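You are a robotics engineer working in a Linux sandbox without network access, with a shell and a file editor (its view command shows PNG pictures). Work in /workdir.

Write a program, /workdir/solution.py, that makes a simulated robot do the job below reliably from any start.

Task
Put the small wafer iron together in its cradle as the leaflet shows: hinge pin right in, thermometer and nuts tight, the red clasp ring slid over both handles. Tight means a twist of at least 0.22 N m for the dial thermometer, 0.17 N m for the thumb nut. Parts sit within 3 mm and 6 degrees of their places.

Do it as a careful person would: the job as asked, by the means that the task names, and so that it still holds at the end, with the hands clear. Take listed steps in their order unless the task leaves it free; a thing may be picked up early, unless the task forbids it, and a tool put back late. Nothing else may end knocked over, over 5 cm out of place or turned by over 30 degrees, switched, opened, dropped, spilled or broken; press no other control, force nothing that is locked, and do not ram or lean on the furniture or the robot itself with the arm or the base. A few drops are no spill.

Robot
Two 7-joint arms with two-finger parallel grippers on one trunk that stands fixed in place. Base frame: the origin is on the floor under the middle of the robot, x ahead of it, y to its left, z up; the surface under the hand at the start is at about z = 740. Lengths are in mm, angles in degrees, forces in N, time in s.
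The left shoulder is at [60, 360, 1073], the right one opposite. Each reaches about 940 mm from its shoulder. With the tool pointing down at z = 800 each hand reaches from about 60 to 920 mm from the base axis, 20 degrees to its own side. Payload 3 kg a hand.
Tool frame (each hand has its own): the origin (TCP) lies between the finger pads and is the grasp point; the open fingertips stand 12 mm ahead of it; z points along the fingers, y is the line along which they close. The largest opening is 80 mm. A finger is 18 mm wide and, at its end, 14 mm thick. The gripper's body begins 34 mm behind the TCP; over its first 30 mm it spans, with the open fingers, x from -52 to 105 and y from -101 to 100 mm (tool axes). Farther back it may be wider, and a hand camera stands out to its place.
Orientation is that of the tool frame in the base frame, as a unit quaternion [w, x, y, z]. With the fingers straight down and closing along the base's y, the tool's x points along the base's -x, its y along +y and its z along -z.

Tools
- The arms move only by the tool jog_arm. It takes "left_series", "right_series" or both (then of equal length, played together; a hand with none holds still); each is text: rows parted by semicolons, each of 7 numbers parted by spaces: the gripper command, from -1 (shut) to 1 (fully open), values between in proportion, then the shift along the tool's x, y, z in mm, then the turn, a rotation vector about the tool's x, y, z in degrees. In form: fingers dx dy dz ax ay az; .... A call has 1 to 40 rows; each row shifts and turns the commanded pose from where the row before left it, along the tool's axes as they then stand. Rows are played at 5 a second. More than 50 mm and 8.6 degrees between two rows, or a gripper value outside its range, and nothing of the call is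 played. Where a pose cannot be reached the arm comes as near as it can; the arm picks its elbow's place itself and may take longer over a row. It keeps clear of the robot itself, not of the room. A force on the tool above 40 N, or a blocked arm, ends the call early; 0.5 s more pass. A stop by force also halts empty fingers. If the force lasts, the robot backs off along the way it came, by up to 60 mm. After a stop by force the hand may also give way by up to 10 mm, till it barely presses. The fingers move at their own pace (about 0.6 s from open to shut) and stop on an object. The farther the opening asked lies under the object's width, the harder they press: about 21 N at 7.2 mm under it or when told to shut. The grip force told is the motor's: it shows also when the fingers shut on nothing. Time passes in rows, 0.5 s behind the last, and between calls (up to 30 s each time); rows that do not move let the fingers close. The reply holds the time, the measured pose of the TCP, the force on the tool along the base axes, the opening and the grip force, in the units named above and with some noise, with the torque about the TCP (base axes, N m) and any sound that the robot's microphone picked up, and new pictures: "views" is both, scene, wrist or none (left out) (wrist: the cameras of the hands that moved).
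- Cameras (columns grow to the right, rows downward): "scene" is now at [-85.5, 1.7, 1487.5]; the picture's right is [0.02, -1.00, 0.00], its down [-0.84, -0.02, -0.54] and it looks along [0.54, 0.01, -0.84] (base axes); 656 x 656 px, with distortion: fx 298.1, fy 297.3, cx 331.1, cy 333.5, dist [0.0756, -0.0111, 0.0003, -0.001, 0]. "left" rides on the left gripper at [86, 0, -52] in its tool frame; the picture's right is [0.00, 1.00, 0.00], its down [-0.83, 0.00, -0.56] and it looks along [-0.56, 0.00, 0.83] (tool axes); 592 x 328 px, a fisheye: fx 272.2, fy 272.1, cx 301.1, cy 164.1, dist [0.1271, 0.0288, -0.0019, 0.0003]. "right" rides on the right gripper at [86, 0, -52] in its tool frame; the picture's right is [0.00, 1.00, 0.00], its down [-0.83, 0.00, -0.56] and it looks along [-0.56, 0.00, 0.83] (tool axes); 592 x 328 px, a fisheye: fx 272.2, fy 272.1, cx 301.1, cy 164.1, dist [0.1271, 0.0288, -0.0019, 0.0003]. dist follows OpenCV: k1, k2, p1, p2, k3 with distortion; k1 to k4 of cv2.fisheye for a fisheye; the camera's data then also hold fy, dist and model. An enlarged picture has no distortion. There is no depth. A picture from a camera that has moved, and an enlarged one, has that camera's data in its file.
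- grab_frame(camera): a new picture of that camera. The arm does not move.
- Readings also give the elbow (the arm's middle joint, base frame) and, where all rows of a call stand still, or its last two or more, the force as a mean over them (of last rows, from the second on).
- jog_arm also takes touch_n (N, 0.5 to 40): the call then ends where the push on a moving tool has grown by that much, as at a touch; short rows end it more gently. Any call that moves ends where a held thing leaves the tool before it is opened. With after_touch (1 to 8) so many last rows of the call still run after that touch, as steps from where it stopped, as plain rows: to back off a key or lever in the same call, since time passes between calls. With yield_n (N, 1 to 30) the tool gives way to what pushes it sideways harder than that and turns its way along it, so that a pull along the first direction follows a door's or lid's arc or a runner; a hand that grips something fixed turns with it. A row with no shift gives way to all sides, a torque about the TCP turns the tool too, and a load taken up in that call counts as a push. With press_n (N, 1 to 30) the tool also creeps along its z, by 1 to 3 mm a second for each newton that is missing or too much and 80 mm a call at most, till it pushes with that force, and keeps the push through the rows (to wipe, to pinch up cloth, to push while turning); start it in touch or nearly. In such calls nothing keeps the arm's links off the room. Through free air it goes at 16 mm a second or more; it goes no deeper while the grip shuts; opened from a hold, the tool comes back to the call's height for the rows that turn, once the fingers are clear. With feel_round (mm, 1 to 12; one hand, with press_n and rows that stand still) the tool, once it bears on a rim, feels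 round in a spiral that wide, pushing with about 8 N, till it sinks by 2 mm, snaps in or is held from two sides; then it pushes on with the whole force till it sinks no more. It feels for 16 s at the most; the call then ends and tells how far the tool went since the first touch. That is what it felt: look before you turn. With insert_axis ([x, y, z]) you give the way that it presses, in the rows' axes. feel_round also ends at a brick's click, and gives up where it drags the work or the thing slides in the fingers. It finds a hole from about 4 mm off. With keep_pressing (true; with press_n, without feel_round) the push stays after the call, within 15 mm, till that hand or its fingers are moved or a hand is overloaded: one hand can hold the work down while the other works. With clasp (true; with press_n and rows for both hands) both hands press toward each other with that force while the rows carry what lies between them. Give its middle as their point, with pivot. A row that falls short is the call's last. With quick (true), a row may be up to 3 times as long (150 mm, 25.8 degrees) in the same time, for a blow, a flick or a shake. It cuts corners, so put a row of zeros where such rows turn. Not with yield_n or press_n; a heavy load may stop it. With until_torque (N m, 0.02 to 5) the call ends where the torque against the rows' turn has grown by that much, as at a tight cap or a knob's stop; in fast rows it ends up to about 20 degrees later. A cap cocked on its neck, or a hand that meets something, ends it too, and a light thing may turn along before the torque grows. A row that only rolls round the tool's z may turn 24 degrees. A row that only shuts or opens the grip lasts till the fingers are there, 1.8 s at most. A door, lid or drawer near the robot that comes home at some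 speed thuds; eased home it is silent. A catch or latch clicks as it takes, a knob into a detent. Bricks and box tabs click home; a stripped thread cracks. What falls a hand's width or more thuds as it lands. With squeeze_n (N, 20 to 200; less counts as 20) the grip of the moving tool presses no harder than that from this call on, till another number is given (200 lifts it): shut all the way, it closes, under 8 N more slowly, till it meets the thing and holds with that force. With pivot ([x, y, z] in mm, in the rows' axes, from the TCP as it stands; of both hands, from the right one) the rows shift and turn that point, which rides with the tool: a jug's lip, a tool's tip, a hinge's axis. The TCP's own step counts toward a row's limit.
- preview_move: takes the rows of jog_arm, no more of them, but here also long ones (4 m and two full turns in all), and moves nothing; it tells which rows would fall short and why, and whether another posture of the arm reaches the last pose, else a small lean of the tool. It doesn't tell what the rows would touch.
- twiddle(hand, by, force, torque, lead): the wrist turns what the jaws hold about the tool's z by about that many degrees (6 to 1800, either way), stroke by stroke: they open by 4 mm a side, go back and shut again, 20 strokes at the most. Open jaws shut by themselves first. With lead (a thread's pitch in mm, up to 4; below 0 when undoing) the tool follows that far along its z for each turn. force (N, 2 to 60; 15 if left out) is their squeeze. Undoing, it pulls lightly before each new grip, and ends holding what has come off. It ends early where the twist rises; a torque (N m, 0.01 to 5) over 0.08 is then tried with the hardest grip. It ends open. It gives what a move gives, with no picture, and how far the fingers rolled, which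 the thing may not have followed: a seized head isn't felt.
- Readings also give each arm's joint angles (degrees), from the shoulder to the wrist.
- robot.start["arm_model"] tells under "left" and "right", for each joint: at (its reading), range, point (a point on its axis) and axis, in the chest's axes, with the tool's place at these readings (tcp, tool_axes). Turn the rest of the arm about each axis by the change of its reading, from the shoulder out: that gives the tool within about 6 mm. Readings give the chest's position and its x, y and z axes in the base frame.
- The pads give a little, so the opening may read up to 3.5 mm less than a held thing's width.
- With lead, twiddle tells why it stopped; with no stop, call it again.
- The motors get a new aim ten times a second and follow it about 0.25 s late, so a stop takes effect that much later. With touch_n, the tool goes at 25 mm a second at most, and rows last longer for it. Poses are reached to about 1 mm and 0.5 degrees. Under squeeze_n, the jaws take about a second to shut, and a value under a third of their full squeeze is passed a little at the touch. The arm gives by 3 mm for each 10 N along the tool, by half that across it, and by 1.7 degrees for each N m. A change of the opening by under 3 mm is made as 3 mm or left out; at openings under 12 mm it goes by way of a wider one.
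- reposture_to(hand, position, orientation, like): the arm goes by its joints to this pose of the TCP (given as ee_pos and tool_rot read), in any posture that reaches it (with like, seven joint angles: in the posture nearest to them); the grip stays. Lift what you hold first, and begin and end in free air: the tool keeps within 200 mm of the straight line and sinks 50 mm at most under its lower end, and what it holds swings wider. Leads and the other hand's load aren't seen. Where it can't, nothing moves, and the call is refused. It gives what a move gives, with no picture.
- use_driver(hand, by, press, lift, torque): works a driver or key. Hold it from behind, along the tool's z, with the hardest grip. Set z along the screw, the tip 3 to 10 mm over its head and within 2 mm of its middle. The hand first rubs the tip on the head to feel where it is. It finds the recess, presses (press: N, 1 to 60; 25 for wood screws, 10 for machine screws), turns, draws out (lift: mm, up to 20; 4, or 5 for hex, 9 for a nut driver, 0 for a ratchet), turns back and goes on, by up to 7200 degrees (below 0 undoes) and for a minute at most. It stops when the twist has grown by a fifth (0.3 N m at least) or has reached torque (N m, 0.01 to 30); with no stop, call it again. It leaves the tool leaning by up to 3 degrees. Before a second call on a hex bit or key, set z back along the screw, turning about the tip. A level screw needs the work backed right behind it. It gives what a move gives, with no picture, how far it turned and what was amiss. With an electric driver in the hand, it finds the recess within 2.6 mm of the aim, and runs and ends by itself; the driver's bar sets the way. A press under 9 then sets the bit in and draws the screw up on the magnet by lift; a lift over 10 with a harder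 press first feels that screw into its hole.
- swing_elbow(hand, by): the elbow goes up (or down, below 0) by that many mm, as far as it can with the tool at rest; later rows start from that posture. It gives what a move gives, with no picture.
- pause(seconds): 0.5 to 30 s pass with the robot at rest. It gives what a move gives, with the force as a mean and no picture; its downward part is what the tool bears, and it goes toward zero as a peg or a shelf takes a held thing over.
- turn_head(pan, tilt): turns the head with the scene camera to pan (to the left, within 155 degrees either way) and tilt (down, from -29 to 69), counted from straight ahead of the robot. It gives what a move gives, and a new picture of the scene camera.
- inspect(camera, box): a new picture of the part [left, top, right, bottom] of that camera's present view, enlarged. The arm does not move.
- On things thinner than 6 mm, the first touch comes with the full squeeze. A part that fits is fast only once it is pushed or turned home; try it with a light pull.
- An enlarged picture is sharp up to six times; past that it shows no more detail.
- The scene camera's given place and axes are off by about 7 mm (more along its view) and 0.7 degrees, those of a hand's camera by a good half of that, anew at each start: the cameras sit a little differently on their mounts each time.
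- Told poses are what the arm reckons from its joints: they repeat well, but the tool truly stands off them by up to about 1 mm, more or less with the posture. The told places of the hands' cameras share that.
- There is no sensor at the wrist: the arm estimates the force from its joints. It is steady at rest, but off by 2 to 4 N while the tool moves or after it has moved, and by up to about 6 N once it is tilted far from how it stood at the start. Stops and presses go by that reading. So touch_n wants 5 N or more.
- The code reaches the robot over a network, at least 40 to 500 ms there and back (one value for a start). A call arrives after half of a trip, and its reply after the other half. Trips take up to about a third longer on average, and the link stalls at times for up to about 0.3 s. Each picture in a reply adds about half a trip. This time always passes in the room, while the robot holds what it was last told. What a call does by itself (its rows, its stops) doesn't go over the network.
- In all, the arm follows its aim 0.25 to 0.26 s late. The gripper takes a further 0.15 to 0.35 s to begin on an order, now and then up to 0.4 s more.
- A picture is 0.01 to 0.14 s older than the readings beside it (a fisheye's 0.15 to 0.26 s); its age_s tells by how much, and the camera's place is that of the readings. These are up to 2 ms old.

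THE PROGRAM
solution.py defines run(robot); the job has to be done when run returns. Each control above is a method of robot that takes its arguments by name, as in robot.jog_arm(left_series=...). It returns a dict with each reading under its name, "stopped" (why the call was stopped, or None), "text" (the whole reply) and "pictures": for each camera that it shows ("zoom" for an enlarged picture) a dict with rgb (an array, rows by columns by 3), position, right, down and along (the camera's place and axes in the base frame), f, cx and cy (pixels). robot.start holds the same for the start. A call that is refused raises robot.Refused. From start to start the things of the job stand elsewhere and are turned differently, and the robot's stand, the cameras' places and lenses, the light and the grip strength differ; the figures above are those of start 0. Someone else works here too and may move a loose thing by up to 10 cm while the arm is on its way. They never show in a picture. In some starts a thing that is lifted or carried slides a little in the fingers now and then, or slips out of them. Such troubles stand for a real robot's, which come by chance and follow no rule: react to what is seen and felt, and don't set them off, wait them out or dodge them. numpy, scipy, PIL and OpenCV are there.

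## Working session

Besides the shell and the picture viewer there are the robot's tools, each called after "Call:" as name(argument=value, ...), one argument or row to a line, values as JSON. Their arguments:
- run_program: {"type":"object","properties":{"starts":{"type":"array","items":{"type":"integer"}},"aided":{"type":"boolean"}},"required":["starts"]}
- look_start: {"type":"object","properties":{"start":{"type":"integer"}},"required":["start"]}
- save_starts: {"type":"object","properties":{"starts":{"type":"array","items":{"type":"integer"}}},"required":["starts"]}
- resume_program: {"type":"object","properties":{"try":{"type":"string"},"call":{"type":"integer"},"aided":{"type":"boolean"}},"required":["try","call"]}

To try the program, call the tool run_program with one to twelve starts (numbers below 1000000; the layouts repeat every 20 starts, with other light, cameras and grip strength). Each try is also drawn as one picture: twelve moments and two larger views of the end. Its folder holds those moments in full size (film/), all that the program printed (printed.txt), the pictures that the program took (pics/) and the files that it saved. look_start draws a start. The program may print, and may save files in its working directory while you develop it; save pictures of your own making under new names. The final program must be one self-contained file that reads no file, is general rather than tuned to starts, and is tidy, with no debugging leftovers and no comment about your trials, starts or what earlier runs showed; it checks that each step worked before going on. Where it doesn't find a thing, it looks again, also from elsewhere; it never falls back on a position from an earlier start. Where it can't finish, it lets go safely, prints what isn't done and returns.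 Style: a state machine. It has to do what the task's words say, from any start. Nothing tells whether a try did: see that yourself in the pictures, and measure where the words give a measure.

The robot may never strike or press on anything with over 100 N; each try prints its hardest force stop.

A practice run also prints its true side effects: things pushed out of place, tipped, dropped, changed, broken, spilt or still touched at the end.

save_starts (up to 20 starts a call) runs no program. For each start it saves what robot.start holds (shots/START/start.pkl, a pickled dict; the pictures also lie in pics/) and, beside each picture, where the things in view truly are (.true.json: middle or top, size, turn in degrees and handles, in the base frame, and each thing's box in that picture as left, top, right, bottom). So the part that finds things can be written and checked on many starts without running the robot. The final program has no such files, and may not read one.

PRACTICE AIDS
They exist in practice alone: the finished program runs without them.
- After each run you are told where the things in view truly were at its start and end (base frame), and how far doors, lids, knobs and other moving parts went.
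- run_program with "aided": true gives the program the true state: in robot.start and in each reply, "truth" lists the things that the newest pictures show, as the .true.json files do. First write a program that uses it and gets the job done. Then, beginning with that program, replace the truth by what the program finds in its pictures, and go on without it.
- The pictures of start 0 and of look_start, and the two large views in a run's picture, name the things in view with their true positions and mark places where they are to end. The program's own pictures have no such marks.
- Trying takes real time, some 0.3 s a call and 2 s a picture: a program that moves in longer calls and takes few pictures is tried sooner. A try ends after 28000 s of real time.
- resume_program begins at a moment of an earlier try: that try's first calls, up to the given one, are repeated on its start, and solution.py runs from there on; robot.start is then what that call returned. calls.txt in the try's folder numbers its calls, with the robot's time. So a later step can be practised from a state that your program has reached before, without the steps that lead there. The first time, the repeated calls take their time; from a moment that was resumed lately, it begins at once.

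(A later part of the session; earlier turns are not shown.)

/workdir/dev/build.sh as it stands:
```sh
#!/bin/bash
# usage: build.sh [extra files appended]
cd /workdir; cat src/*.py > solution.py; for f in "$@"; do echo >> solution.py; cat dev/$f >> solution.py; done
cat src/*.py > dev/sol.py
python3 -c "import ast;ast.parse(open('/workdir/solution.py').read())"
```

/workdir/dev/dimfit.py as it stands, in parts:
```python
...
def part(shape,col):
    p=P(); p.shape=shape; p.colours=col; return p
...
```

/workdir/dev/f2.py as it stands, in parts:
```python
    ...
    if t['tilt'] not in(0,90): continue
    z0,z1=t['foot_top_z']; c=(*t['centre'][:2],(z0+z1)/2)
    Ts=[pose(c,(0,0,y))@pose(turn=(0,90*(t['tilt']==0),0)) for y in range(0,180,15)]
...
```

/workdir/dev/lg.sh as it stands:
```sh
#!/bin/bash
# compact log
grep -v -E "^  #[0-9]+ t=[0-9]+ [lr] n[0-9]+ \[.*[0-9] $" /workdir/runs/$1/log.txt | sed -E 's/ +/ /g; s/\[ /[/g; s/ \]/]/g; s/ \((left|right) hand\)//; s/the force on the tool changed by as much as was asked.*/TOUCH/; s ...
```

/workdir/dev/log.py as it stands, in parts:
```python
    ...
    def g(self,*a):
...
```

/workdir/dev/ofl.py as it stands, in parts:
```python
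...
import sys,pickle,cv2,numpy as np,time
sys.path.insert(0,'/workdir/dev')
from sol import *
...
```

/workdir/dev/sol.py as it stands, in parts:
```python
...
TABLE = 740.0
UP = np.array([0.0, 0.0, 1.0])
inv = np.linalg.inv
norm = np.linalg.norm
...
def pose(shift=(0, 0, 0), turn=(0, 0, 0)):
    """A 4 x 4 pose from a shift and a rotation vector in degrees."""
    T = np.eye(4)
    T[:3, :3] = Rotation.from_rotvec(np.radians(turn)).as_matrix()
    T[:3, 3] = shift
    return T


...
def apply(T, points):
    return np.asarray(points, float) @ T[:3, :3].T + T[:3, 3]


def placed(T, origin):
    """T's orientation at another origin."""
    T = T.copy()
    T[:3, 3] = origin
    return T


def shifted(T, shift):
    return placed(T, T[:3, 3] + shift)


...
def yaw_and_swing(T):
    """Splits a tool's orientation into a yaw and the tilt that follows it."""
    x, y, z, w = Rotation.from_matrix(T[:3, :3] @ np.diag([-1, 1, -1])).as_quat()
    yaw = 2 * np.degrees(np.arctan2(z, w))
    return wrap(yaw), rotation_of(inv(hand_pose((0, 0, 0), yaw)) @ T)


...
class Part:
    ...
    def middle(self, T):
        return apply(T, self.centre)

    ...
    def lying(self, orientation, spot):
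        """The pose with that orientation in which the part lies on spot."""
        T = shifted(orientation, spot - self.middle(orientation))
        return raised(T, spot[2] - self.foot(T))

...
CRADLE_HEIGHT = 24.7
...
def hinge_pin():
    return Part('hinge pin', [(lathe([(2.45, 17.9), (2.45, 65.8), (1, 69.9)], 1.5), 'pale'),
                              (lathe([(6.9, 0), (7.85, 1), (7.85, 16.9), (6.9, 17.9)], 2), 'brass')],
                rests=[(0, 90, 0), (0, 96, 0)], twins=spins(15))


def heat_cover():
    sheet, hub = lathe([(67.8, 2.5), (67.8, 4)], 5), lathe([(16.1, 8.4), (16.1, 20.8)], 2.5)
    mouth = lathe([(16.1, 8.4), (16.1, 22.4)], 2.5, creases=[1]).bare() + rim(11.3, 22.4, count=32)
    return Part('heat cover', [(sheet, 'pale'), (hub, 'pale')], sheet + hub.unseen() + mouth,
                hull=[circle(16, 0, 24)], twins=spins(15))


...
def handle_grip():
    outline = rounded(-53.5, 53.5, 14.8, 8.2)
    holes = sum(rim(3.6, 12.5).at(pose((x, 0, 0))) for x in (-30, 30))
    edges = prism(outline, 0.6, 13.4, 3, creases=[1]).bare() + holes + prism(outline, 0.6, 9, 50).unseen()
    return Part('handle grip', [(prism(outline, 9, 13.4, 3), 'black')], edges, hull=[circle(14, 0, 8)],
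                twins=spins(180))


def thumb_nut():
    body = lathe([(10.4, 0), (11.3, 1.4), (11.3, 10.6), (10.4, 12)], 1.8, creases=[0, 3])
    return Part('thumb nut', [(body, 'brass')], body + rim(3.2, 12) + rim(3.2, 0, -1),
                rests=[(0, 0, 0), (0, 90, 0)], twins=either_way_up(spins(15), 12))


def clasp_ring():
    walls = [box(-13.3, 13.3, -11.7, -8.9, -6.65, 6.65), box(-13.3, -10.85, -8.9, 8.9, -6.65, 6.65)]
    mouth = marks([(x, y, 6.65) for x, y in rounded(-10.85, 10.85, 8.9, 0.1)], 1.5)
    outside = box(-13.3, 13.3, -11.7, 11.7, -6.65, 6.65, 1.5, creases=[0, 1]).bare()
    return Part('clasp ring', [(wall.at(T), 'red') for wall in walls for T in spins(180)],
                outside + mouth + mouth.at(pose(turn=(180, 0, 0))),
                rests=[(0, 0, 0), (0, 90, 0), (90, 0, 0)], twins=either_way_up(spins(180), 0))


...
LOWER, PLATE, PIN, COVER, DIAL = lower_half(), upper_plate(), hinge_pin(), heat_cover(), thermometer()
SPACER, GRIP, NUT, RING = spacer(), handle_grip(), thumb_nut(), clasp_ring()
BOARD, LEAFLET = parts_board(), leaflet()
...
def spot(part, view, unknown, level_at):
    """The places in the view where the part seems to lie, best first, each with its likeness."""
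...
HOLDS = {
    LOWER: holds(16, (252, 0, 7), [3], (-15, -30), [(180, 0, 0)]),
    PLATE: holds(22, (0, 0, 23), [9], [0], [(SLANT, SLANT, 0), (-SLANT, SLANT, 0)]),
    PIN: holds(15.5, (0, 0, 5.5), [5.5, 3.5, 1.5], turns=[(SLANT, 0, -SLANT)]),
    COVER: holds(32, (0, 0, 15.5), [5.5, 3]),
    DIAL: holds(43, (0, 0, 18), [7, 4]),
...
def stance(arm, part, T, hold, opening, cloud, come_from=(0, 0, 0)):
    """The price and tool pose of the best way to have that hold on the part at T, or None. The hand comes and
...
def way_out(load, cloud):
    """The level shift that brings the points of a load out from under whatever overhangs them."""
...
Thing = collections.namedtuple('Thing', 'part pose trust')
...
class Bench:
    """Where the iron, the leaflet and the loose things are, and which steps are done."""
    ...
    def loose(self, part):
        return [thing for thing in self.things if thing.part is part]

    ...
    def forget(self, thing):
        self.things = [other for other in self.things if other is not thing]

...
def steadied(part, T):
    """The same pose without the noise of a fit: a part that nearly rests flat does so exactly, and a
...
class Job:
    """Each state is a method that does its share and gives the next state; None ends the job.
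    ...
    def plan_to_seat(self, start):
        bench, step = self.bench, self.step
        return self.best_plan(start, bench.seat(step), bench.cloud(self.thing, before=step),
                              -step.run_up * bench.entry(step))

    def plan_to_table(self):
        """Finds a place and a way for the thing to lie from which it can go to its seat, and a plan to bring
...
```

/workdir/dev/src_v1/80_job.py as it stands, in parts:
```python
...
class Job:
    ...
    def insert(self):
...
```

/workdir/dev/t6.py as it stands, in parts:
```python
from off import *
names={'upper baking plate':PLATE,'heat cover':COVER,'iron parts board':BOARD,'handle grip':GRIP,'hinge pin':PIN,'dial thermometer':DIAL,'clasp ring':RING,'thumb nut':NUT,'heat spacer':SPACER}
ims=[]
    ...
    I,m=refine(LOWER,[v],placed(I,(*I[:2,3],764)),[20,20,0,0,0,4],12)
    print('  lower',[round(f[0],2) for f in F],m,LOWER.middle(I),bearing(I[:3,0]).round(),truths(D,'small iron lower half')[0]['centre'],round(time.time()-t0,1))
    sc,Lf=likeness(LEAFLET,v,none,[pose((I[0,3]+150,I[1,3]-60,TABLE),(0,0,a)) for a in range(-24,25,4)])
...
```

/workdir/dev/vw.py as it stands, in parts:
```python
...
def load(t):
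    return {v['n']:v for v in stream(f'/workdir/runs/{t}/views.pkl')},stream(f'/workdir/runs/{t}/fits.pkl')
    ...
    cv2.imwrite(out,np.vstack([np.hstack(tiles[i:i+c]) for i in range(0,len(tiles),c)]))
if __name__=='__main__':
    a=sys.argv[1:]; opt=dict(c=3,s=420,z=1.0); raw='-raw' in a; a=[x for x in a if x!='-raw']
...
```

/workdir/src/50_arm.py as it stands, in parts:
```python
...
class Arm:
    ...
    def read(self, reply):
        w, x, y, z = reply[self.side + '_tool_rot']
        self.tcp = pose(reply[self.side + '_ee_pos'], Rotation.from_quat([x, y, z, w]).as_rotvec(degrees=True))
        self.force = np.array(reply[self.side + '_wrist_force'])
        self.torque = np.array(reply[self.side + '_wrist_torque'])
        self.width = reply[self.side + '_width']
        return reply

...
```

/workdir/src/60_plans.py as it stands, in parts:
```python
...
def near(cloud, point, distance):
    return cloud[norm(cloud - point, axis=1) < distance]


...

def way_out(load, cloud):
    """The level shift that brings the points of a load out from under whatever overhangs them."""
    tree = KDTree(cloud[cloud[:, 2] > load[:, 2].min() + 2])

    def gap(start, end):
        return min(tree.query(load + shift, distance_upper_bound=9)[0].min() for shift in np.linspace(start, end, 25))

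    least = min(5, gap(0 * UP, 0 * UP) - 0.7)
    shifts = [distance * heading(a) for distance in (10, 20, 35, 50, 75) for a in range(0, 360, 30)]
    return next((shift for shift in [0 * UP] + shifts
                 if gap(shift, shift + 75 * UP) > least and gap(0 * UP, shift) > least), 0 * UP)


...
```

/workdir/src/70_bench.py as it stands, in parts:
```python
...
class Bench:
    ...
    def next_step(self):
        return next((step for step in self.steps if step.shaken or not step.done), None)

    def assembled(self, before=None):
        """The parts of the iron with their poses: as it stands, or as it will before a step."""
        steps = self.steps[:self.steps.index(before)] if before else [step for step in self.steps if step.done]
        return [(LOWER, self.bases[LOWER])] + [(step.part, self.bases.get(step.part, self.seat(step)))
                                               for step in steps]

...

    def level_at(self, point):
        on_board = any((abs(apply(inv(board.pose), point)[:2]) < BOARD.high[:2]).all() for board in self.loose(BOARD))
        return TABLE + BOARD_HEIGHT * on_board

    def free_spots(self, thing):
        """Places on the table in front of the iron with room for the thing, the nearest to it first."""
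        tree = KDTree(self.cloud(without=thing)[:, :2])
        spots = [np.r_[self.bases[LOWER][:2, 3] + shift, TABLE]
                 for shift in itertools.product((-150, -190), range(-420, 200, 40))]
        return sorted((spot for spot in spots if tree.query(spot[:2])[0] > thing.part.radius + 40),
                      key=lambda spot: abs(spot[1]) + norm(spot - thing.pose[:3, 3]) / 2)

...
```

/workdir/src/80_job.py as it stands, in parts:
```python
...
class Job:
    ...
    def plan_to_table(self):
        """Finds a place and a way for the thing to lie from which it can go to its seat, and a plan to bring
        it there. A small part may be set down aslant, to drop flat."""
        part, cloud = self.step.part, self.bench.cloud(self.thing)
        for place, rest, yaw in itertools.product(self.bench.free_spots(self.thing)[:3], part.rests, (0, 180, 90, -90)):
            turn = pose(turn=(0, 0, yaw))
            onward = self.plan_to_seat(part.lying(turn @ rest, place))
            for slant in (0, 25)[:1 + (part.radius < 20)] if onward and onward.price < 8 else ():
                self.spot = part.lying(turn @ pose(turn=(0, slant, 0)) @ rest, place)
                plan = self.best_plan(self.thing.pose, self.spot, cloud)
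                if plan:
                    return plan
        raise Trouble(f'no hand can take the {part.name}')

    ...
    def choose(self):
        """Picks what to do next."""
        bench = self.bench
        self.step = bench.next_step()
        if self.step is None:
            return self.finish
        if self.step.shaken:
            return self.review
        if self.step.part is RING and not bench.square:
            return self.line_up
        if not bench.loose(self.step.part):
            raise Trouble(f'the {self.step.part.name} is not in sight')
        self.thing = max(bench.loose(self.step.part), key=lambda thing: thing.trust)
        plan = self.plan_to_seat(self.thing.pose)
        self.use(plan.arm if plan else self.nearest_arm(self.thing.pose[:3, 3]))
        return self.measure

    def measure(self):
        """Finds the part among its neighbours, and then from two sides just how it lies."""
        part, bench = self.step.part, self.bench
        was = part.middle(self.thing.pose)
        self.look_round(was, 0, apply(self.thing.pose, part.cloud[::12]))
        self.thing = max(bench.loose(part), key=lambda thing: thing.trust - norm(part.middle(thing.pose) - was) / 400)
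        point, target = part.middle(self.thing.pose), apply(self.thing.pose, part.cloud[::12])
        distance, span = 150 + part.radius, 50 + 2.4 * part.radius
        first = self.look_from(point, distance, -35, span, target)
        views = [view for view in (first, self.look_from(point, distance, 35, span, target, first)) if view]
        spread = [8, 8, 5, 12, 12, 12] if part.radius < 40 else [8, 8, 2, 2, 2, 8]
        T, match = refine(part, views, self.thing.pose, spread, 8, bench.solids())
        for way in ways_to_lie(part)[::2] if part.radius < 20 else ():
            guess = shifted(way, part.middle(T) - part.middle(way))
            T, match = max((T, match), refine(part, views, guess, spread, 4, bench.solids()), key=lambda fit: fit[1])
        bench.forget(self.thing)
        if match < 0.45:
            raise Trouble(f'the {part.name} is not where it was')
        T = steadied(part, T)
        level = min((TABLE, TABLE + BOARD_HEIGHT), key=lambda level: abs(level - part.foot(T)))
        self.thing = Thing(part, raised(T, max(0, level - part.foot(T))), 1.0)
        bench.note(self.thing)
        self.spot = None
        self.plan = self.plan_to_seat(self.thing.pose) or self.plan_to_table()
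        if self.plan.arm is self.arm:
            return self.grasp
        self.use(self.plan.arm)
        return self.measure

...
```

```bash
cd /workdir; cat > dev/p1.py <<'E'
import sys,json; sys.path.insert(0,'/workdir/dev')
from ofl import *
NAMES={'upper baking plate':PLATE,'hinge pin':PIN,'clasp ring':RING,'heat spacer':SPACER,'thumb nut':NUT,'iron parts board':BOARD,'heat cover':COVER,'handle grip':GRIP,'dial thermometer':DIAL}
def truth_job(s):
    T=json.load(open(f'/workdir/shots/{s}/pics/000_scene.true.json'))['things']
    class R: start=pickle.load(open(f'/workdir/shots/{s}/start.pkl','rb'))
    job=Job(R); g={t['name']:t for t in T}
    c=g['small iron lower half']['centre']; iron=pose((c[0],c[1]+81,TABLE+CRADLE_HEIGHT),(0,0,-90))
    l=g['leaflet']; L=pose((0,0,0),(0,0,l['yaw']+90)); L=placed(L,np.r_[l['centre'][:2],TABLE]-L[:3,0]*96)
    job.bench=b=Bench(iron,L)
    for t in T:
        p=NAMES.get(t['name'])
        if not p: continue
        R0=pose(turn=(0,0,t['yaw']))
        if p is PLATE: R0=R0
        if p is PIN: R0=pose(turn=(0,0,t['yaw']+90))@p.rests[0]
        if p is RING: R0=R0@(p.rests[1] if t['tilt']<45 else p.rests[0])
        P=p.lying(R0,np.r_[t['centre'][:2],max(740,t['foot_top_z'][0])])
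        if p in(NUT,SPACER) and t['tilt']>5:
            B=[x for x in T if x['name']=='iron parts board'][0]; BT=pose((*B['centre'][:2],740),(0,0,B['yaw']))
            q=apply(inv(BT),t['centre']); k=np.argmax(abs(q[:2])-BOARD.high[:2]); out=BT[:3,k]*np.sign(q[k])
            P=pose(turn=np.cross(UP,out)*t['tilt']); P=shifted(P,np.array(t['centre'])-p.middle(P))
        b.things.append(Thing(p,steadied(p,P) if p is not BOARD else P,1.0))
    for a in job.arms: a.aim=a.tcp=a.home
    return job
if __name__=='__main__':
  for s in map(int,sys.argv[1:]):
    job=truth_job(s); b=job.bench; out=[]
    for step in b.steps:
        job.step=step; t0=time.time()
        if not b.loose(step.part): out.append(f'{step.part.name}:UNSEEN'); step.done=True; continue
        job.thing=th=b.loose(step.part)[0]; tag=''
        p=job.plan_to_seat(th.pose)
        if not p:
            try: p=job.plan_to_table(); tag='RELAY'
            except Trouble: tag='NONE'
        b.forget(th)
        if p:
            sh=way_out(apply(th.pose,step.part.cloud),b.cloud())
            if norm(sh): tag+=f'out{sh[:2].round()}'
        out.append(f'{step.part.name.split()[-1][:5]}:{p.arm.side[0] if p else ""}{p.price if p else 0:.0f}{tag}'+(f'({time.time()-t0:.0f}s)' if time.time()-t0>4 else ''))
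        if step.part is RING:
            cloud=b.cloud(); cloud=cloud[norm(cloud-apply(b.bases[LOWER],(256,0,12)),axis=1)>26]
            out.append(str([(a.side[0],round(f[0]+h.price,1)) for a in job.arms for h in HOLDS[LOWER] for f in [stance(a,LOWER,b.bases[LOWER],h,46,cloud)] if f]).replace('np.float64',''))
        step.done=True
    print(s,*out,flush=True)
E
(python3 dev/p1.py 0 1 2 3 4 5 6 7 8 9 > /tmp/a.txt 2>&1 &  python3 dev/p1.py 10 11 12 13 14 15 16 17 18 19 > /tmp/b.txt 2>&1; wait); cat /tmp/a.txt /tmp/b.txt
```

```text
0 plate:r2 pin:l4 cover:l2 therm:r0 space:r2 space:r2 grip:r1 nut:r0 nut:r0 ring:r6 [('r', (1.3)), ('r', (2.3))]
1 plate:r2 pin:r4 cover:l2 therm:r1 space:0NONE(173s) space:r2 grip:r1 nut:r0 nut:r0 ring:r6 [('r', (1.4)), ('r', (2.4))]
2 plate:l1 pin:l4 cover:l2 therm:r0 space:r2 space:l7(4s) grip:r1 nut:r0 nut:r0 ring:r5 [('r', (1.3)), ('r', (2.3))]
3 plate:l1 pin:l5 cover:l2 therm:r0 space:r2 space:r2 grip:r1 nut:r0 nut:r1 ring:r6 [('r', (1.3)), ('r', (2.3))]
4 plate:r2 pin:l4 cover:l2 therm:r0 space:r2 space:r2 grip:l0 nut:r0 nut:r0 ring:r6 [('r', (1.2)), ('r', (2.2))]
5 plate:l2 pin:l4 cover:l2out[30. 17.] therm:r1 space:r2 space:r2 grip:r6 nut:r0 nut:r0 ring:r6 [('r', (1.3)), ('r', (2.3))]
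Traceback (most recent call last):
  File "/workdir/dev/p1.py", line 28, in <module>
    job=truth_job(s); b=job.bench; out=[]
  File "/workdir/dev/p1.py", line 9, in truth_job
    l=g['leaflet']; L=pose((0,0,0),(0,0,l['yaw']+90)); L=placed(L,np.r_[l['centre'][:2],TABLE]-L[:3,0]*96)
      ~^^^^^^^^^^^
KeyError: 'leaflet'
Traceback (most recent call last):
  File "/workdir/dev/p1.py", line 28, in <module>
    job=truth_job(s); b=job.bench; out=[]
  File "/workdir/dev/p1.py", line 9, in truth_job
    l=g['leaflet']; L=pose((0,0,0),(0,0,l['yaw']+90)); L=placed(L,np.r_[l['centre'][:2],TABLE]-L[:3,0]*96)
      ~^^^^^^^^^^^
KeyError: 'leaflet'
```

```bash
cd /workdir; python3 - <<'E'
import json,glob
for s in range(20):
    T={}
    for f in glob.glob(f'/workdir/shots/{s}/pics/*.true.json'):
        for t in json.load(open(f))['things']: T[(t['name'],tuple(t['centre']))]=t
    c=[t for t in T.values() if 'lower' in t['name']][0]['centre']; o=(c[0],c[1]+81)
    L=[t for t in T.values() if t['name']=='leaflet']
    print(s,o,'leaf',[(int(t['centre'][0]-o[0]),int(t['centre'][1]-o[1]),int(t['yaw'])) for t in L],'|',*[f"{t['name'].split()[-1][:4]}({t['centre'][0]-o[0]:.0f},{t['centre'][1]-o[1]:.0f})" for t in T.values() if any(k in t['name'] for k in('spacer','thumb','clasp','handle grip','thermo','heat cover'))])
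E
```

```text
0 (592.0, 76.0) leaf [(231, -90, -95)] | cove(71,242) grip(-4,-464) ring(-145,-532) spac(-228,-124) spac(-115,-142) ther(51,-330) nut(-135,-326) nut(-179,-475)
1 (592.0, -24.0) leaf [(243, 13, -94)] | cove(18,214) grip(10,-375) ring(-142,-477) spac(85,-146) spac(-166,-83) ther(162,-256) nut(-142,-302) nut(-105,-384)
2 (592.0, 26.0) leaf [(259, 20, -82)] | cove(7,295) grip(-18,-379) ring(-161,-542) spac(-155,-175) spac(-253,-411) ther(97,-385) nut(-137,-293) nut(-74,-515)
3 (592.0, 76.0) leaf [(255, -137, -96)] | cove(24,202) grip(39,-423) ring(-263,-338) spac(-219,-217) spac(-187,-511) ther(-37,-347) nut(-151,-364) nut(-166,-433)
4 (542.0, 126.0) leaf [(253, 15, -81)] | cove(14,219) grip(-209,-124) ring(-249,-512) spac(-107,-129) spac(-71,-312) ther(-7,-318) nut(-161,-294) nut(-106,-378)
5 (692.0, 76.0) leaf [(267, -93, -96)] | cove(23,156) grip(-158,-61) ring(-83,-488) spac(107,-334) spac(-204,-450) ther(38,-353) nut(-157,-306) nut(-155,-387)
6 (742.0, 126.0) leaf [] | cove(35,239) grip(166,-444) ring(-44,-378) spac(-77,-311) spac(-156,-448) ther(59,-315) nut(-131,-279) nut(-136,-387)
7 (742.0, 76.0) leaf [] | cove(-1,296) grip(-19,-412) ring(-155,-498) spac(-258,-335) spac(-137,-69) ther(110,-360) nut(-175,-349) nut(-107,-466)
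8 (542.0, 176.0) leaf [(205, -37, -93)] | cove(37,333) grip(20,-246) ring(-157,-509) spac(-65,-147) spac(-75,-312) ther(-56,-416) nut(-174,-348) nut(-66,-503)
9 (642.0, 176.0) leaf [(250, -26, -102)] | cove(22,187) grip(118,-452) ring(-97,-541) spac(28,-283) spac(-221,-115) ther(93,-335) nut(-171,-336) nut(-128,-377)
10 (692.0, 76.0) leaf [] | cove(39,224) grip(-25,-445) ring(-282,-382) spac(-174,-168) spac(-120,-371) ther(-54,-346) nut(-174,-350) nut(-160,-401)
11 (742.0, -24.0) leaf [] | cove(109,251) grip(-49,-360) ring(-284,-404) spac(63,-131) spac(50,-213) ther(23,-384) nut(-136,-396) nut(-186,-467)
12 (542.0, -24.0) leaf [(219, -120, -87)] | cove(146,226) grip(-11,-448) ring(-246,-525) spac(-131,-471) spac(-65,-118) ther(-17,-321) nut(-175,-368) nut(-163,-530)
13 (692.0, 126.0) leaf [(233, -149, -96)] | cove(42,295) grip(85,-420) ring(-99,-548) spac(-235,-159) spac(-209,-485) ther(63,-351) nut(-147,-323) nut(-115,-374)
14 (642.0, -24.0) leaf [] | cove(9,173) grip(63,-405) ring(-258,-438) spac(-103,-136) spac(-114,-433) ther(-5,-321) nut(-149,-344) nut(-169,-449)
15 (642.0, 26.0) leaf [] | cove(57,226) grip(-33,-407) ring(-228,-458) spac(156,-412) spac(-106,-300) ther(70,-357) nut(-145,-280) nut(-117,-388)
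16 (692.0, 26.0) leaf [] | cove(-5,284) grip(-161,-161) ring(-270,-406) spac(-128,-98) spac(-21,-414) ther(62,-379) nut(-135,-326) nut(-47,-369)
17 (592.0, 126.0) leaf [(232, -160, -91)] | cove(98,206) grip(-23,-383) ring(-230,-517) spac(-166,-217) spac(-122,-171) ther(68,-356) nut(-120,-327) nut(-123,-460)
18 (642.0, 126.0) leaf [] | cove(109,233) grip(0,-437) ring(-254,-473) spac(72,-137) spac(-272,39) ther(69,-314) nut(-152,-313) nut(-133,-349)
19 (592.0, -24.0) leaf [(229, -54, -78)] | cove(-19,234) grip(89,-439) ring(-179,-419) spac(-44,-247) spac(-116,-333) ther(7,-353) nut(-158,-346) nut(-138,-481)
```

```bash
cd /workdir; python3 - <<'E'
s=open('src/60_plans.py').read()
s=s.replace('''def way_out(load, cloud):''','''def can_take(arms, part, T, cloud):
    cloud = near(cloud, part.middle(T), 260)
    return any(stance(arm, part, T, hold, hold.width + 7, cloud) for hold in HOLDS[part] for arm in arms)


def way_out(load, cloud):''')
open('src/60_plans.py','w').write(s)
s=open('src/70_bench.py').read()
s=s.replace('''    def level_at(self, point):''','''    def hemmed_in(self, arms):
        """The later steps, each with its part, that the iron will by then have put out of reach."""
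        for step in self.steps[self.steps.index(self.next_step()) + 1:]:
            grown = np.concatenate([apply(shifted(T, (margin, 0, 0)), part.cloud) for margin in (-8, 8)
                                    for part, T in self.assembled(step) + [(LEAFLET, self.leaflet)]])
            for thing in self.loose(step.part):
                if not can_take(arms, *thing[:2], grown) and can_take(arms, *thing[:2], self.cloud(thing)):
                    yield step, thing

    def level_at(self, point):''')
open('src/70_bench.py','w').write(s)
s=open('src/80_job.py').read()
s=s.replace('''        for place, rest, yaw in itertools.product(self.bench.free_spots(self.thing)[:3], part.rests, (0, 180, 90, -90)):
''','''        places = self.bench.free_spots(self.thing)[:3] if can_take(self.arms, part, self.thing.pose, cloud) else ()
        for place, rest, yaw in itertools.product(places, part.rests, (0, 180, 90, -90)):
''')
s=s.replace('''        self.thing = max(bench.loose(self.step.part), key=lambda thing: thing.trust)
        plan = self.plan_to_seat(self.thing.pose)
''','''        self.thing = max(bench.loose(self.step.part), key=lambda thing: thing.trust)
        self.step, self.thing = next((errand for errand in bench.hemmed_in(self.arms) if self.setbacks[errand[0]] < 3),
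                                     (self.step, self.thing))
        plan = self.plan_to_seat(self.thing.pose)
''')
s=s.replace('''        self.plan = self.plan_to_seat(self.thing.pose) or self.plan_to_table()
''','''        self.plan = (self.step is bench.next_step() and self.plan_to_seat(self.thing.pose)) or self.plan_to_table()
''')
open('src/80_job.py','w').write(s)
s=open('dev/p1.py').read()
s=s.replace("l=g['leaflet']","l=g.get('leaflet',dict(centre=[c[0]+240,c[1],0],yaw=-90))")
s=s.replace('''        job.step=step; t0=time.time()
''','''        t0=time.time()
        while True:
            e=next(b.hemmed_in(job.arms),None)
            if not e: break
            job.step,job.thing=e; p=job.plan_to_table(); b.forget(job.thing); b.things.append(Thing(e[0].part,job.spot,1))
            out.append(f'EARLY {e[0].part.name} {p.arm.side[0]}{p.price:.0f} sw{yaw_and_swing(p.take)[1][1]:.0f} yaw{yaw_and_swing(p.take)[0]:.0f}->{job.spot[:2,3].round()}')
        job.step=step
''')
open('dev/p1.py','w').write(s)
E
dev/build.sh log.py; export OMP_NUM_THREADS=1; (python3 dev/p1.py 1 6 7 8 9 10 11 > /tmp/a.txt 2>&1 &  python3 dev/p1.py 12 13 14 15 16 17 18 19 > /tmp/b.txt 2>&1; wait); cat /tmp/a.txt /tmp/b.txt | cut -c1-220
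```

```text
1 EARLY spacer r1 sw0 yaw15->[ 442. -164.] plate:r2(6s) pin:r4 cover:l2 therm:r1 space:r2 space:r2 grip:r1 nut:r0 nut:r0 ring:r6 [('r', (1.4)), ('r', (2.4))]
6 plate:l1 pin:l4 cover:l2 therm:r3 space:r3 space:r2 grip:r9 nut:r1 nut:r2 ring:r5 [('r', (1.3)), ('r', (2.3))]
7 plate:l2 pin:l4 cover:l2 therm:r3 space:r2 space:r2 grip:r1 nut:r0 nut:r0 ring:r6 [('r', (1.3)), ('r', (2.3))]
Traceback (most recent call last):
  File "/workdir/dev/p1.py", line 34, in <module>
    job.step,job.thing=e; p=job.plan_to_table(); b.forget(job.thing); b.things.append(Thing(e[0].part,job.spot,1))
                            ~~~~~~~~~~~~~~~~~^^
  File "/workdir/dev/sol.py", line 1162, in plan_to_table
    raise Trouble(f'no hand can take the {part.name}')
sol.Trouble: no hand can take the handle grip
12 plate:l2 pin:l4 cover:l2(4s) therm:r0 space:r2(4s) space:r7(10s) grip:r1 nut:r0 nut:r0 ring:r6 [('r', (1.4)), ('r', (2.4))]
13 plate:l1 pin:l4 cover:l2 therm:r1 space:l2 space:r2 grip:r1 nut:l0 nut:r0 ring:r6 [('r', (1.2)), ('r', (2.3))]
14 plate:r2 pin:r5 cover:l2out[9. 5.] therm:r0 space:r2 space:r2 grip:r1 nut:r0 nut:r0 ring:r6 [('r', (1.4)), ('r', (2.4))]
15 plate:l1 pin:l4 cover:l2 therm:r0 space:r2 space:r2 grip:r1 nut:r0 nut:r1 ring:r5 [('r', (1.3)), ('r', (2.3))]
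16 plate:r1 pin:l4 cover:l2 therm:r0 space:r2 space:r2 grip:r1 nut:r0 nut:r0 ring:r6 [('r', (1.3)), ('r', (2.3))]
17 plate:l1 pin:l4 cover:l2 therm:r0 space:r2 space:l2 grip:r1 nut:r0 nut:r0 ring:r6 [('r', (1.2)), ('r', (2.2))]
Traceback (most recent call last):
  File "/workdir/dev/p1.py", line 34, in <module>
    job.step,job.thing=e; p=job.plan_to_table(); b.forget(job.thing); b.things.append(Thing(e[0].part,job.spot,1))
                            ~~~~~~~~~~~~~~~~~^^
  File "/workdir/dev/sol.py", line 1162, in plan_to_table
    raise Trouble(f'no hand can take the {part.name}')
sol.Trouble: no hand can take the spacer
```

```bash
cd /workdir; python3 - <<'E'
s=open('src/70_bench.py').read()
i=s.index('    def hemmed_in'); j=s.index('    def level_at')
s=s[:i]+'''    def hemmed_in(self, arms):
        """The later steps, each with its part, that the next step would put out of reach."""
        later = self.steps[self.steps.index(self.next_step()) + 1:]
        grown = [apply(shifted(T, (margin, 0, 0)), part.cloud) for step in later[:1] for margin in (-6, 6)
                 for part, T in self.assembled(step) + [(LEAFLET, self.leaflet)]]
        return ((step, thing) for step in later for thing in self.loose(step.part)
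                if not can_take(arms, *thing[:2], np.concatenate(grown))
                and can_take(arms, *thing[:2], self.cloud(thing)))

'''+s[j:]
s=s.replace('''itertools.product((-150, -190), range(-420, 200, 40))]''','''itertools.product((-120, -160, -200), range(-560, 400, 30))]''').replace("thing.part.radius + 40","thing.part.radius + 32")
open('src/70_bench.py','w').write(s)
s=open('src/80_job.py').read()
s=s.replace("self.bench.free_spots(self.thing)[:3] if","self.bench.free_spots(self.thing)[:12:3] if")
open('src/80_job.py','w').write(s)
E
dev/build.sh log.py; export OMP_NUM_THREADS=1; (python3 dev/p1.py 8 9 10 11 > /tmp/a.txt 2>&1 &  python3 dev/p1.py 18 19 1 > /tmp/b.txt 2>&1; wait); cat /tmp/a.txt /tmp/b.txt | cut -c1-220
```

```text
8 EARLY handle grip l3 sw0 yaw-14->[422. 486.] plate:l1(6s) pin:l4 cover:l2 therm:r0 space:r5(10s) space:r2 grip:l0 nut:l0 nut:r0 ring:r5 [('r', (1.1)), ('r', (2.1))]
9 plate:l1 pin:l4 cover:l2 therm:r1 space:r5(7s) space:r2 grip:r1 nut:l0 nut:r0 ring:r6 [('r', (1.2)), ('r', (2.2))]
10 plate:l1 pin:l4 cover:l2 therm:r1 space:r2 space:r2 grip:r1 nut:r0 nut:r0 ring:r10 [('r', (1.3)), ('r', (2.3))]
11 EARLY spacer r3 sw0 yaw15->[582.  16.] EARLY spacer r2 sw0 yaw0->[622.  76.] plate:r2(10s) pin:r7 cover:l4 therm:r1 space:r2 space:r2 grip:r1 nut:r0 nut:r2 ring:r10 [('r', (1.4)), ('r', (2.4))]
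18 EARLY spacer r1 sw0 yaw30->[522. -14.] plate:l1(6s) pin:l4 cover:l2 therm:r1 space:r2 space:r2 grip:r1 nut:r0 nut:r0 ring:r6 [('r', (1.2)), ('r', (2.2))]
19 plate:l2 pin:r4 cover:l2 therm:r0 space:r5(6s) space:r2 grip:r1 nut:r0 nut:r0 ring:r6 [('r', (1.4)), ('r', (2.4))]
1 EARLY spacer r1 sw0 yaw15->[392. -44.] plate:r2(5s) pin:r4 cover:l2 therm:r1 space:r2 space:r2 grip:r1 nut:r0 nut:r0 ring:r6 [('r', (1.4)), ('r', (2.4))]
```

```bash
cd /workdir; sed -i 's/range(-560, 400, 30)/range(-500, 340, 30)/' src/70_bench.py; dev/build.sh log.py
```

```text
(no output)
```

Call:
run_program(
  starts=[20,21],
)

```text
start 20: the program ran to its end; ended at 695 s after 287 calls; force stops 0; side effects: none; picture: runs/024_start20/film.png
truly, at the start (base frame, mm): upper baking plate middle [404.0, 263.0, 766.0], turned 86.0 degrees; hinge pin middle [424.0, -180.0, 756.0], turned -90.0 degrees; heat cover middle [663.0, 319.0, 751.0], turned -4.0 degrees; handle grip middle [588.0, -387.0, 747.0], turned 124.0 degrees; clasp ring middle [447.0, -456.0, 754.0], turned 149.0 degrees; heat spacer middle [364.0, -48.0, 745.0], turned -113.0 degrees; heat spacer middle [477.0, -66.0, 745.0], turned -14.0 degrees; dial thermometer middle [643.0, -254.0, 752.0], turned 140.0 degrees; thumb nut middle [457.0, -250.0, 754.0], turned -90.0 degrees; thumb nut middle [414.0, -399.0, 746.0], turned 157.0 degrees; small iron lower half middle [592.0, -5.0, 779.0], turned -90.0 degrees; iron parts board middle [427.0, -245.0, 746.0], turned -90.0 degrees; leaflet middle [823.0, -14.0, 873.0], turned -95.0 degrees
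truly, at the end (base frame, mm): upper baking plate middle [595.0, -7.0, 801.0], turned -90.0 degrees; hinge pin middle [589.0, 169.0, 784.0], turned -91.0 degrees; heat cover middle [595.0, 75.0, 799.0], turned -33.0 degrees; handle grip middle [588.0, -387.0, 747.0], turned 124.0 degrees; clasp ring middle [447.0, -456.0, 754.0], turned 149.0 degrees; heat spacer middle [364.0, -48.0, 745.0], turned -113.0 degrees; heat spacer middle [477.0, -66.0, 745.0], turned -14.0 degrees; dial thermometer middle [594.0, 75.0, 822.0], turned 152.0 degrees; thumb nut middle [457.0, -250.0, 754.0], turned -90.0 degrees; thumb nut middle [414.0, -399.0, 746.0], turned 157.0 degrees; small iron lower half middle [592.0, -5.0, 779.0], turned -91.0 degrees; leaflet middle [823.0, -14.0, 873.0], turned -95.0 degrees; take-home box lid flap middle [502.0, -622.0, 741.0], turned to 0.0 degrees (shut 90.0, open 0.0); take-home box left lid wing middle [399.0, -717.0, 741.0], turned to 0.0 degrees (shut 90.0, open 0.0); take-home box lid middle [502.0, -720.0, 741.0], turned to 0.0 degrees (shut 90.0, open 0.0); burner cap middle [412.0, 535.0, 748.0], turned -90.0 degrees
truly, parts that move: take-home box lid flap turns from 90 (shut) to 0 (open) degrees: 0 at the start, 0 to 0 on the way, 0 at the end; take-home box left lid wing turns from 90 (shut) to 0 (open) degrees: 0 at the start, 0 to 0 on the way, 0 at the end; take-home box lid turns from 90 (shut) to 0 (open) degrees: 0 at the start, 0 to 0 on the way, 0 at the end; take-home box left back ear turns from 90 (shut) to 0 (open) degrees: 0 at the start, 0 to 0 on the way, 0 at the end
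[287] check: the hinge pin does not go home

start 21: the program ran to its end; ended at 471 s after 256 calls; force stops 0; side effects: none; picture: runs/024_start21/film.png
truly, at the start (base frame, mm): upper baking plate middle [407.0, 176.0, 766.0], turned 98.0 degrees; hinge pin middle [411.0, -259.0, 756.0], turned -85.0 degrees; heat cover middle [610.0, 190.0, 751.0], turned -96.0 degrees; handle grip middle [602.0, -399.0, 747.0], turned 96.0 degrees; clasp ring middle [450.0, -501.0, 754.0], turned 122.0 degrees; heat spacer middle [677.0, -170.0, 745.0], turned -20.0 degrees; heat spacer middle [426.0, -107.0, 745.0], turned 28.0 degrees; dial thermometer middle [754.0, -280.0, 752.0], turned -158.0 degrees; thumb nut middle [450.0, -326.0, 754.0], turned -85.0 degrees; thumb nut middle [487.0, -408.0, 754.0], turned -44.0 degrees; iron parts board middle [420.0, -324.0, 746.0], turned -85.0 degrees; leaflet middle [835.0, -11.0, 873.0], turned -94.0 degrees; small iron lower half middle [592.0, -105.0, 779.0], turned -90.0 degrees
truly, at the end (base frame, mm): upper baking plate middle [594.0, -106.0, 801.0], turned -91.0 degrees; hinge pin middle [589.0, 70.0, 784.0], turned -91.0 degrees; heat cover middle [610.0, 190.0, 751.0], turned -96.0 degrees; handle grip middle [602.0, -399.0, 747.0], turned 96.0 degrees; clasp ring middle [450.0, -501.0, 754.0], turned 122.0 degrees; heat spacer middle [392.0, -45.0, 745.0], turned 39.0 degrees; heat spacer middle [426.0, -107.0, 745.0], turned 28.0 degrees; dial thermometer middle [754.0, -280.0, 752.0], turned -158.0 degrees; thumb nut middle [450.0, -326.0, 754.0], turned -85.0 degrees; thumb nut middle [487.0, -408.0, 754.0], turned -44.0 degrees; small iron lower half middle [592.0, -105.0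, 779.0], turned -91.0 degrees; gas knob middle [371.0, 535.0, 768.0], turned -90.0 degrees; leaflet middle [835.0, -11.0, 873.0], turned -94.0 degrees; burner cup middle [467.0, 505.0, 766.0], turned -90.0 degrees; knob rest middle [377.0, 535.0, 746.0], turned -90.0 degrees; burner cap middle [412.0, 435.0, 748.0], turned -90.0 degrees
truly, parts that move: take-home box lid flap turns from 90 (shut) to 0 (open) degrees: 0 at the start, 0 to 0 on the way, 0 at the end; take-home box left lid wing turns from 90 (shut) to 0 (open) degrees: 0 at the start, 0 to 0 on the way, 0 at the end; take-home box lid turns from 90 (shut) to 0 (open) degrees: 0 at the start, 0 to 0 on the way, 0 at the end
[256] check: the hinge pin does not go home
```

```bash
cd /workdir; for t in 024_start20 024_start21; do ls -l --time-style=full-iso runs/$t/snap | awk '{print $7,$9}' | sort | sed -n '2p;$p' ; ls runs/$t/pics | wc -l; ls -l --time-style=full-iso runs/$t | awk '{print $7,$9}'; done; dev/lg.sh 024_start21 190 | sed -n 1,90p
```

```text
13:57:26.165262081 5.pkl
14:11:32.514416924 287.pkl
170
 
00:00:00.000000000 calls.txt
14:12:00.545042818 film
00:00:00.000000000 film.png
14:11:31.305041750 fits.pkl
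14:11:32.509041794 log.txt
14:11:30.632532197 pics
14:11:32.509041794 printed.txt
14:11:32.513041794 snap
13:57:13.066305772 solution.py
14:11:30.665041726 views.pkl
13:57:25.191003929 5.pkl
14:07:08.244089186 256.pkl
148
 
00:00:00.000000000 calls.txt
14:07:36.721033176 film
00:00:00.000000000 film.png
14:07:06.797032082 fits.pkl
14:07:08.241032135 log.txt
14:07:06.201796938 pics
14:07:08.241032135 printed.txt
14:07:08.241032135 snap
13:57:11.336704465 solution.py
14:07:06.229032061 views.pkl
== find_iron (call 0)
 fit lower half [2] [26.35 -3.55 -0. -0. 0. -1.82] 0.64
 fit leaflet [1] [4.45 5.9 -0. -0. 0. -3.34] 0.54
== calibrate (call 5)
 fit lower half [3, 4, 5, 6, 7] [3.95 1.62 -0.04 0.05 -0. -0.2 2.36 2.31 0.23 0.06 0.48 0.01 -0.44] 0.77
 fit lower half [8, 9, 10, 11, 12] [0.02 -0.25 -0.02 -0.05 -0. 0.12 1.63 1.18 0.88 -0.69 0.17 0.34 -0.1] 0.73
 fit lower half [13] [-8.84 -0.34 7. 0.07 -0.12 -0.11] 0.86
== survey (call 28)
 stock 14 1.5s parts board(419,-325 0.51) upper plate(407,176 0.47) heat cover(609,189 0.61) handle grip(602,-400 0.63) hinge pin(410,-260 0.69) thermometer(754,-281 0.57) thumb nut(446,-324
 stock 15 1.1s upper plate(407,176 0.47) parts board(420,-324 0.63) heat cover(609,189 0.61) handle grip(602,-399 0.71) hinge pin(410,-260 0.69) thermometer(754,-281 0.62) clasp ring(455,-50
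 stock 16 1.1s parts board(420,-324 0.63) handle grip(602,-399 0.71) hinge pin(410,-260 0.69) thermometer(754,-281 0.62) clasp ring(455,-507 0.37) thumb nut(483,-405 0.73) thumb nut(446,-324
== choose (call 31)
 plan spacer 6.9s None
== measure spacer (call 31)
 stock 17 0.2s parts board(420,-324 0.63) handle grip(602,-399 0.71) hinge pin(410,-260 0.69) clasp ring(455,-507 0.37) thumb nut(483,-405 0.73) thumb nut(446,-324 0.73) upper plate(407,176 
 plan spacer 1.1s right 1.9 open 30.8 take [392. -45. 754.] yaw 90 sw [0. 0.] put [593. -170. 802.] yaw 60 sw [0. 0.]
 plan spacer 1.3s right 1.0 open 30.8 take [678. -170. 754.] yaw 30 sw [-0. -0.] put [392. -45. 754.] yaw 90 sw [0. 0.]
 best spacer [18, 19] [677.9 -169.6 743.8] z [-0.02 -0.02 1.] 0.79 of [0.78 0.44 0.44] 
== grasp spacer (call 37)
 fit spacer [20] [-0.86 -0.46 0.02 0. -0. -0.] 0.87
 #41 t=91 r n13 {'touch_n': 8} [677.2 -170.1 755.] err [0.22 -0.08 0.68] [0.1 0.1 0.3] F [0.1 -0.6 -1.2] w 30.4 0.0 
== set_down spacer (call 43)
 #45 t=104 r n20 {'touch_n': 6} [392.7 -45.5 755.] err [0.22 -0.97 2.92] [0.1 0. -0.1] F [0.1 -2. 0.] w 16.0 37.1 stopped in row 20: TOUCH
== choose spacer (call 47)
 plan upper plate 0.0s right 1.7 open 36 take [418. 95. 767.] yaw -172 sw [0. -0.] put [592. -25. 802.] yaw 0 sw [0. 0.]
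== measure upper plate (call 47)
 stock 21 1.0s parts board(420,-324 0.63) handle grip(602,-399 0.71) hinge pin(410,-260 0.69) clasp ring(455,-507 0.37) thumb nut(483,-405 0.73) thumb nut(446,-324 0.73) spacer(393,-46 1.00)
 plan upper plate 0.1s right 1.7 open 36 take [419. 96. 767.] yaw -172 sw [-0. 0.] put [592. -25. 802.] yaw 0 sw [0. 0.]
 best upper plate [22, 23] [407.4 176.8 765.] z [-0. 0. 1.] 0.84 of [] 
== grasp upper plate (call 53)
 fit upper plate [24] [0.19 -0.53 -0.17 0. -0. 0.22] 0.76
 #57 t=128 r n13 {'touch_n': 8} [419.4 94.8 767.1] err [0.63 -0.4 0.67] [-0. 0.1 0.1] F [0.6 -2.3 -1.] w 36.0 0.1 
== carry upper plate (call 59)
 fit upper plate [25] [0.01 0.29 0.24 0.11 -0.03 0.04] 0.72
 track lower half [26] [0.56 -0.27 -0.39] [0.01 -0.01 -0.1] 0.77 0.2s
 fit lower half [26] [-0.01 -0.01 -0.04 0. -0. 0.] 0.79
== push upper plate (call 68)
 #69 t=157 r n24 {'touch_n': 10} [592.3 -24.5 802.4] err [-0. 0.42 9.77] [0. -0.2 0.1] F [-2.4 -3.6 -2.] w 21.6 37.1 stopped in row 22: TOUCH
== check upper plate (call 71)
 track lower half [27] [0.4 0.69 -0.01] [-0.01 0. 0.25] 0.61 0.2s
 fit lower half [27] [0.05 0.06 -0. -0. 0. 0.] 0.59
 best upper plate [27] [593.7 -106.1 800.] z [0.01 -0. 1.] 0.81 of [0.79 0.31 0.28] [-0.4 0.1]
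== choose upper plate (call 72)
 plan hinge pin 1.0s right 4.0 open 29.5 take [382. -262. 764.] yaw 3 sw [-0. 6.] put [559. 73. 790.] yaw 0 sw [30. 0.]
== measure hinge pin (call 72)
 stock 28 1.0s clasp ring(455,-507 0.37) parts board(420,-324 0.42) heat cover(609,189 0.59) handle grip(602,-398 0.66) hinge pin(410,-259 0.70) thermometer(756,-280 0.73) thumb nut(487,-407
 plan hinge pin 1.0s right 4.0 open 29.5 take [381. -262. 763.] yaw 6 sw [-0. -1.] put [559. 73. 790.] yaw 0 sw [30. 0.]
 best hinge pin [29, 30] [410.6 -259.3 756.2] z [1. 0.1 0.02] 0.86 of [] 
== grasp hinge pin (call 78)
 fit hinge pin [31] [-0.93 0.12 -0.03 0. 0. -0.] 0.8
 #82 t=180 r n13 {'touch_n': 8} [380.6 -261.9 763.5] err [0.34 0.19 0.45] [-0.1 0.1 0.] F [-0.5 -0.9 -1.7] w 28.4 0.0 
== carry hinge pin (call 84)
 fit hinge pin [32] [0.01 -0. 0.65 0. 1.31 0.52] 0.61
 track lower half [33] [-0.33 -0.23 0.02] [-0.01 0. -0.38] 0.61 0.1s
 fit lower half [33] [-0.04 -0. -0. -0. -0. -0.] 0.52
== push hinge pin (call 88)
 #90 t=201 r n45 {'touch_n': 18} [560.6 74.7 791.5] err [-8.43 0.73 0.27] [-0.2 0.5 -0.3] F [-27.3 -10.9 5.1] w 14.4 36.7 
== check hinge pin (call 93)
 track lower half [34] [1.04 0.2 -0.01] [0. 0. 0.15] 0.64 0.2s
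 fit lower half [34] [-0.05 0.01 0. 0. 0. -0.] 0.61
 best hinge pin [34] [587. 70.3 783.9] z [1. 0. -0.] 0.91 of [0.9 0.49 0.45] [2.1 0.5]
 plan hinge pin 1.3s right 5.8 open 29.5 take [558. 74. 790.] yaw 0 sw [30. 0.] put [560. 73. 790.] yaw 0 sw [30. 0.]
== grasp hinge pin (call 94)
 fit hinge pin [35] [-0.03 0.14 0. -0. -0. -0.] 0.95
 #98 t=213 r n13 {'touch_n': 8} [558.6 73.6 789.7] err [1.04 -0.35 -0.4] [-0. -0.2 0.2] F [-1.6 -0.8 -1.1] w 29.6 0.1 
== push hinge pin (call 99)
 #100 t=216 r n9 {'touch_n': 18} [558.8 73.4 789.9] err [-11.92 0.74 -0.06] [-0.3 0.3 -0.3] F [-0.9 -1.9 0.6] w 14.4 37.2 stopped in row 6: TOUCH
== check hinge pin (call 102)
 track lower half [36] [-0.21 0.19 0.01] [0. 0.01 -0.04] 0.67 0.2s
 fit lower half [36] [-0.05 0.02 0. 0. 0. -0.] 0.65
 best hinge pin [36] [587.2 70.5 783.8] z [1. 0. -0.] 0.94 of [0.93 0.44 0.44] [1.7 0.6]
 plan hinge pin 1.4s right 5.9 open 29.5 take [558. 74. 790.] yaw 0 sw [30. 0.] put [559. 74. 790.] yaw -0 sw [30. 0.]
== grasp hinge pin (call 103)
 fit hinge pin [37] [0.12 -0.23 0.01 -0. -0. -0.] 0.95
 #107 t=227 r n13 {'touch_n': 8} [557.2 73.5 790.1] err [-0.65 -0.19 0.11] [0.1 0.1 0.4] F [-5.1 -2.1 0.3] w 29.6 0.0 
== push hinge pin (call 108)
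 #109 t=230 r n8 {'touch_n': 18} [557.4 73.7 790.2] err [-11.43 0.36 -0.18] [-0.2 0.5 -0.1] F [-4.1 -2.1 -1.] w 14.4 37.0 stopped in row 6: TOUCH
== check hinge pin (call 111)
 track lower half [38] [0.35 -0.37 0.03] [0.01 -0. 0.35] 0.63 0.2s
 fit lower half [38] [-0.04 -0.02 0.01 0. -0. -0.] 0.65
 best hinge pin [38] [586.8 70.1 784.1] z [1. 0. -0.] 0.93 of [0.92 0.47 0.47] [1.8 0.6]
 plan hinge pin 1.4s right 5.9 open 29.5 take [557. 74. 790.] yaw 0 sw [30. 0.] put [559. 73. 790.] yaw 0 sw [30. 0.]
== grasp hinge pin (call 112)
 fit hinge pin [39] [0.1 0.07 0. -0. -0. -0.] 0.94
 #116 t=242 r n13 {'touch_n': 8} [558.2 73.6 789.1] err [0.71 -0.15 -1.13] [-0.1 -0.1 0.2] F [-1.6 -1.2 -0.6] w 29.6 0.1 
== push hinge pin (call 117)
 #118 t=245 r n9 {'touch_n': 18} [558.3 73.3 789.4] err [-11.61 0.76 0.02] [-0.1 0.3 -0.6] F [-2.8 -1.4 -0.4] w 14.4 36.9 stopped in row 6: TOUCH
== check hinge pin (call 120)
 track lower half [40] [1.4 -0.2 0.06] [0.01 0. -0.1] 0.62 0.2s
 fit lower half [40] [0.03 -0.01 0. 0. 0. -0.] 0.62
```

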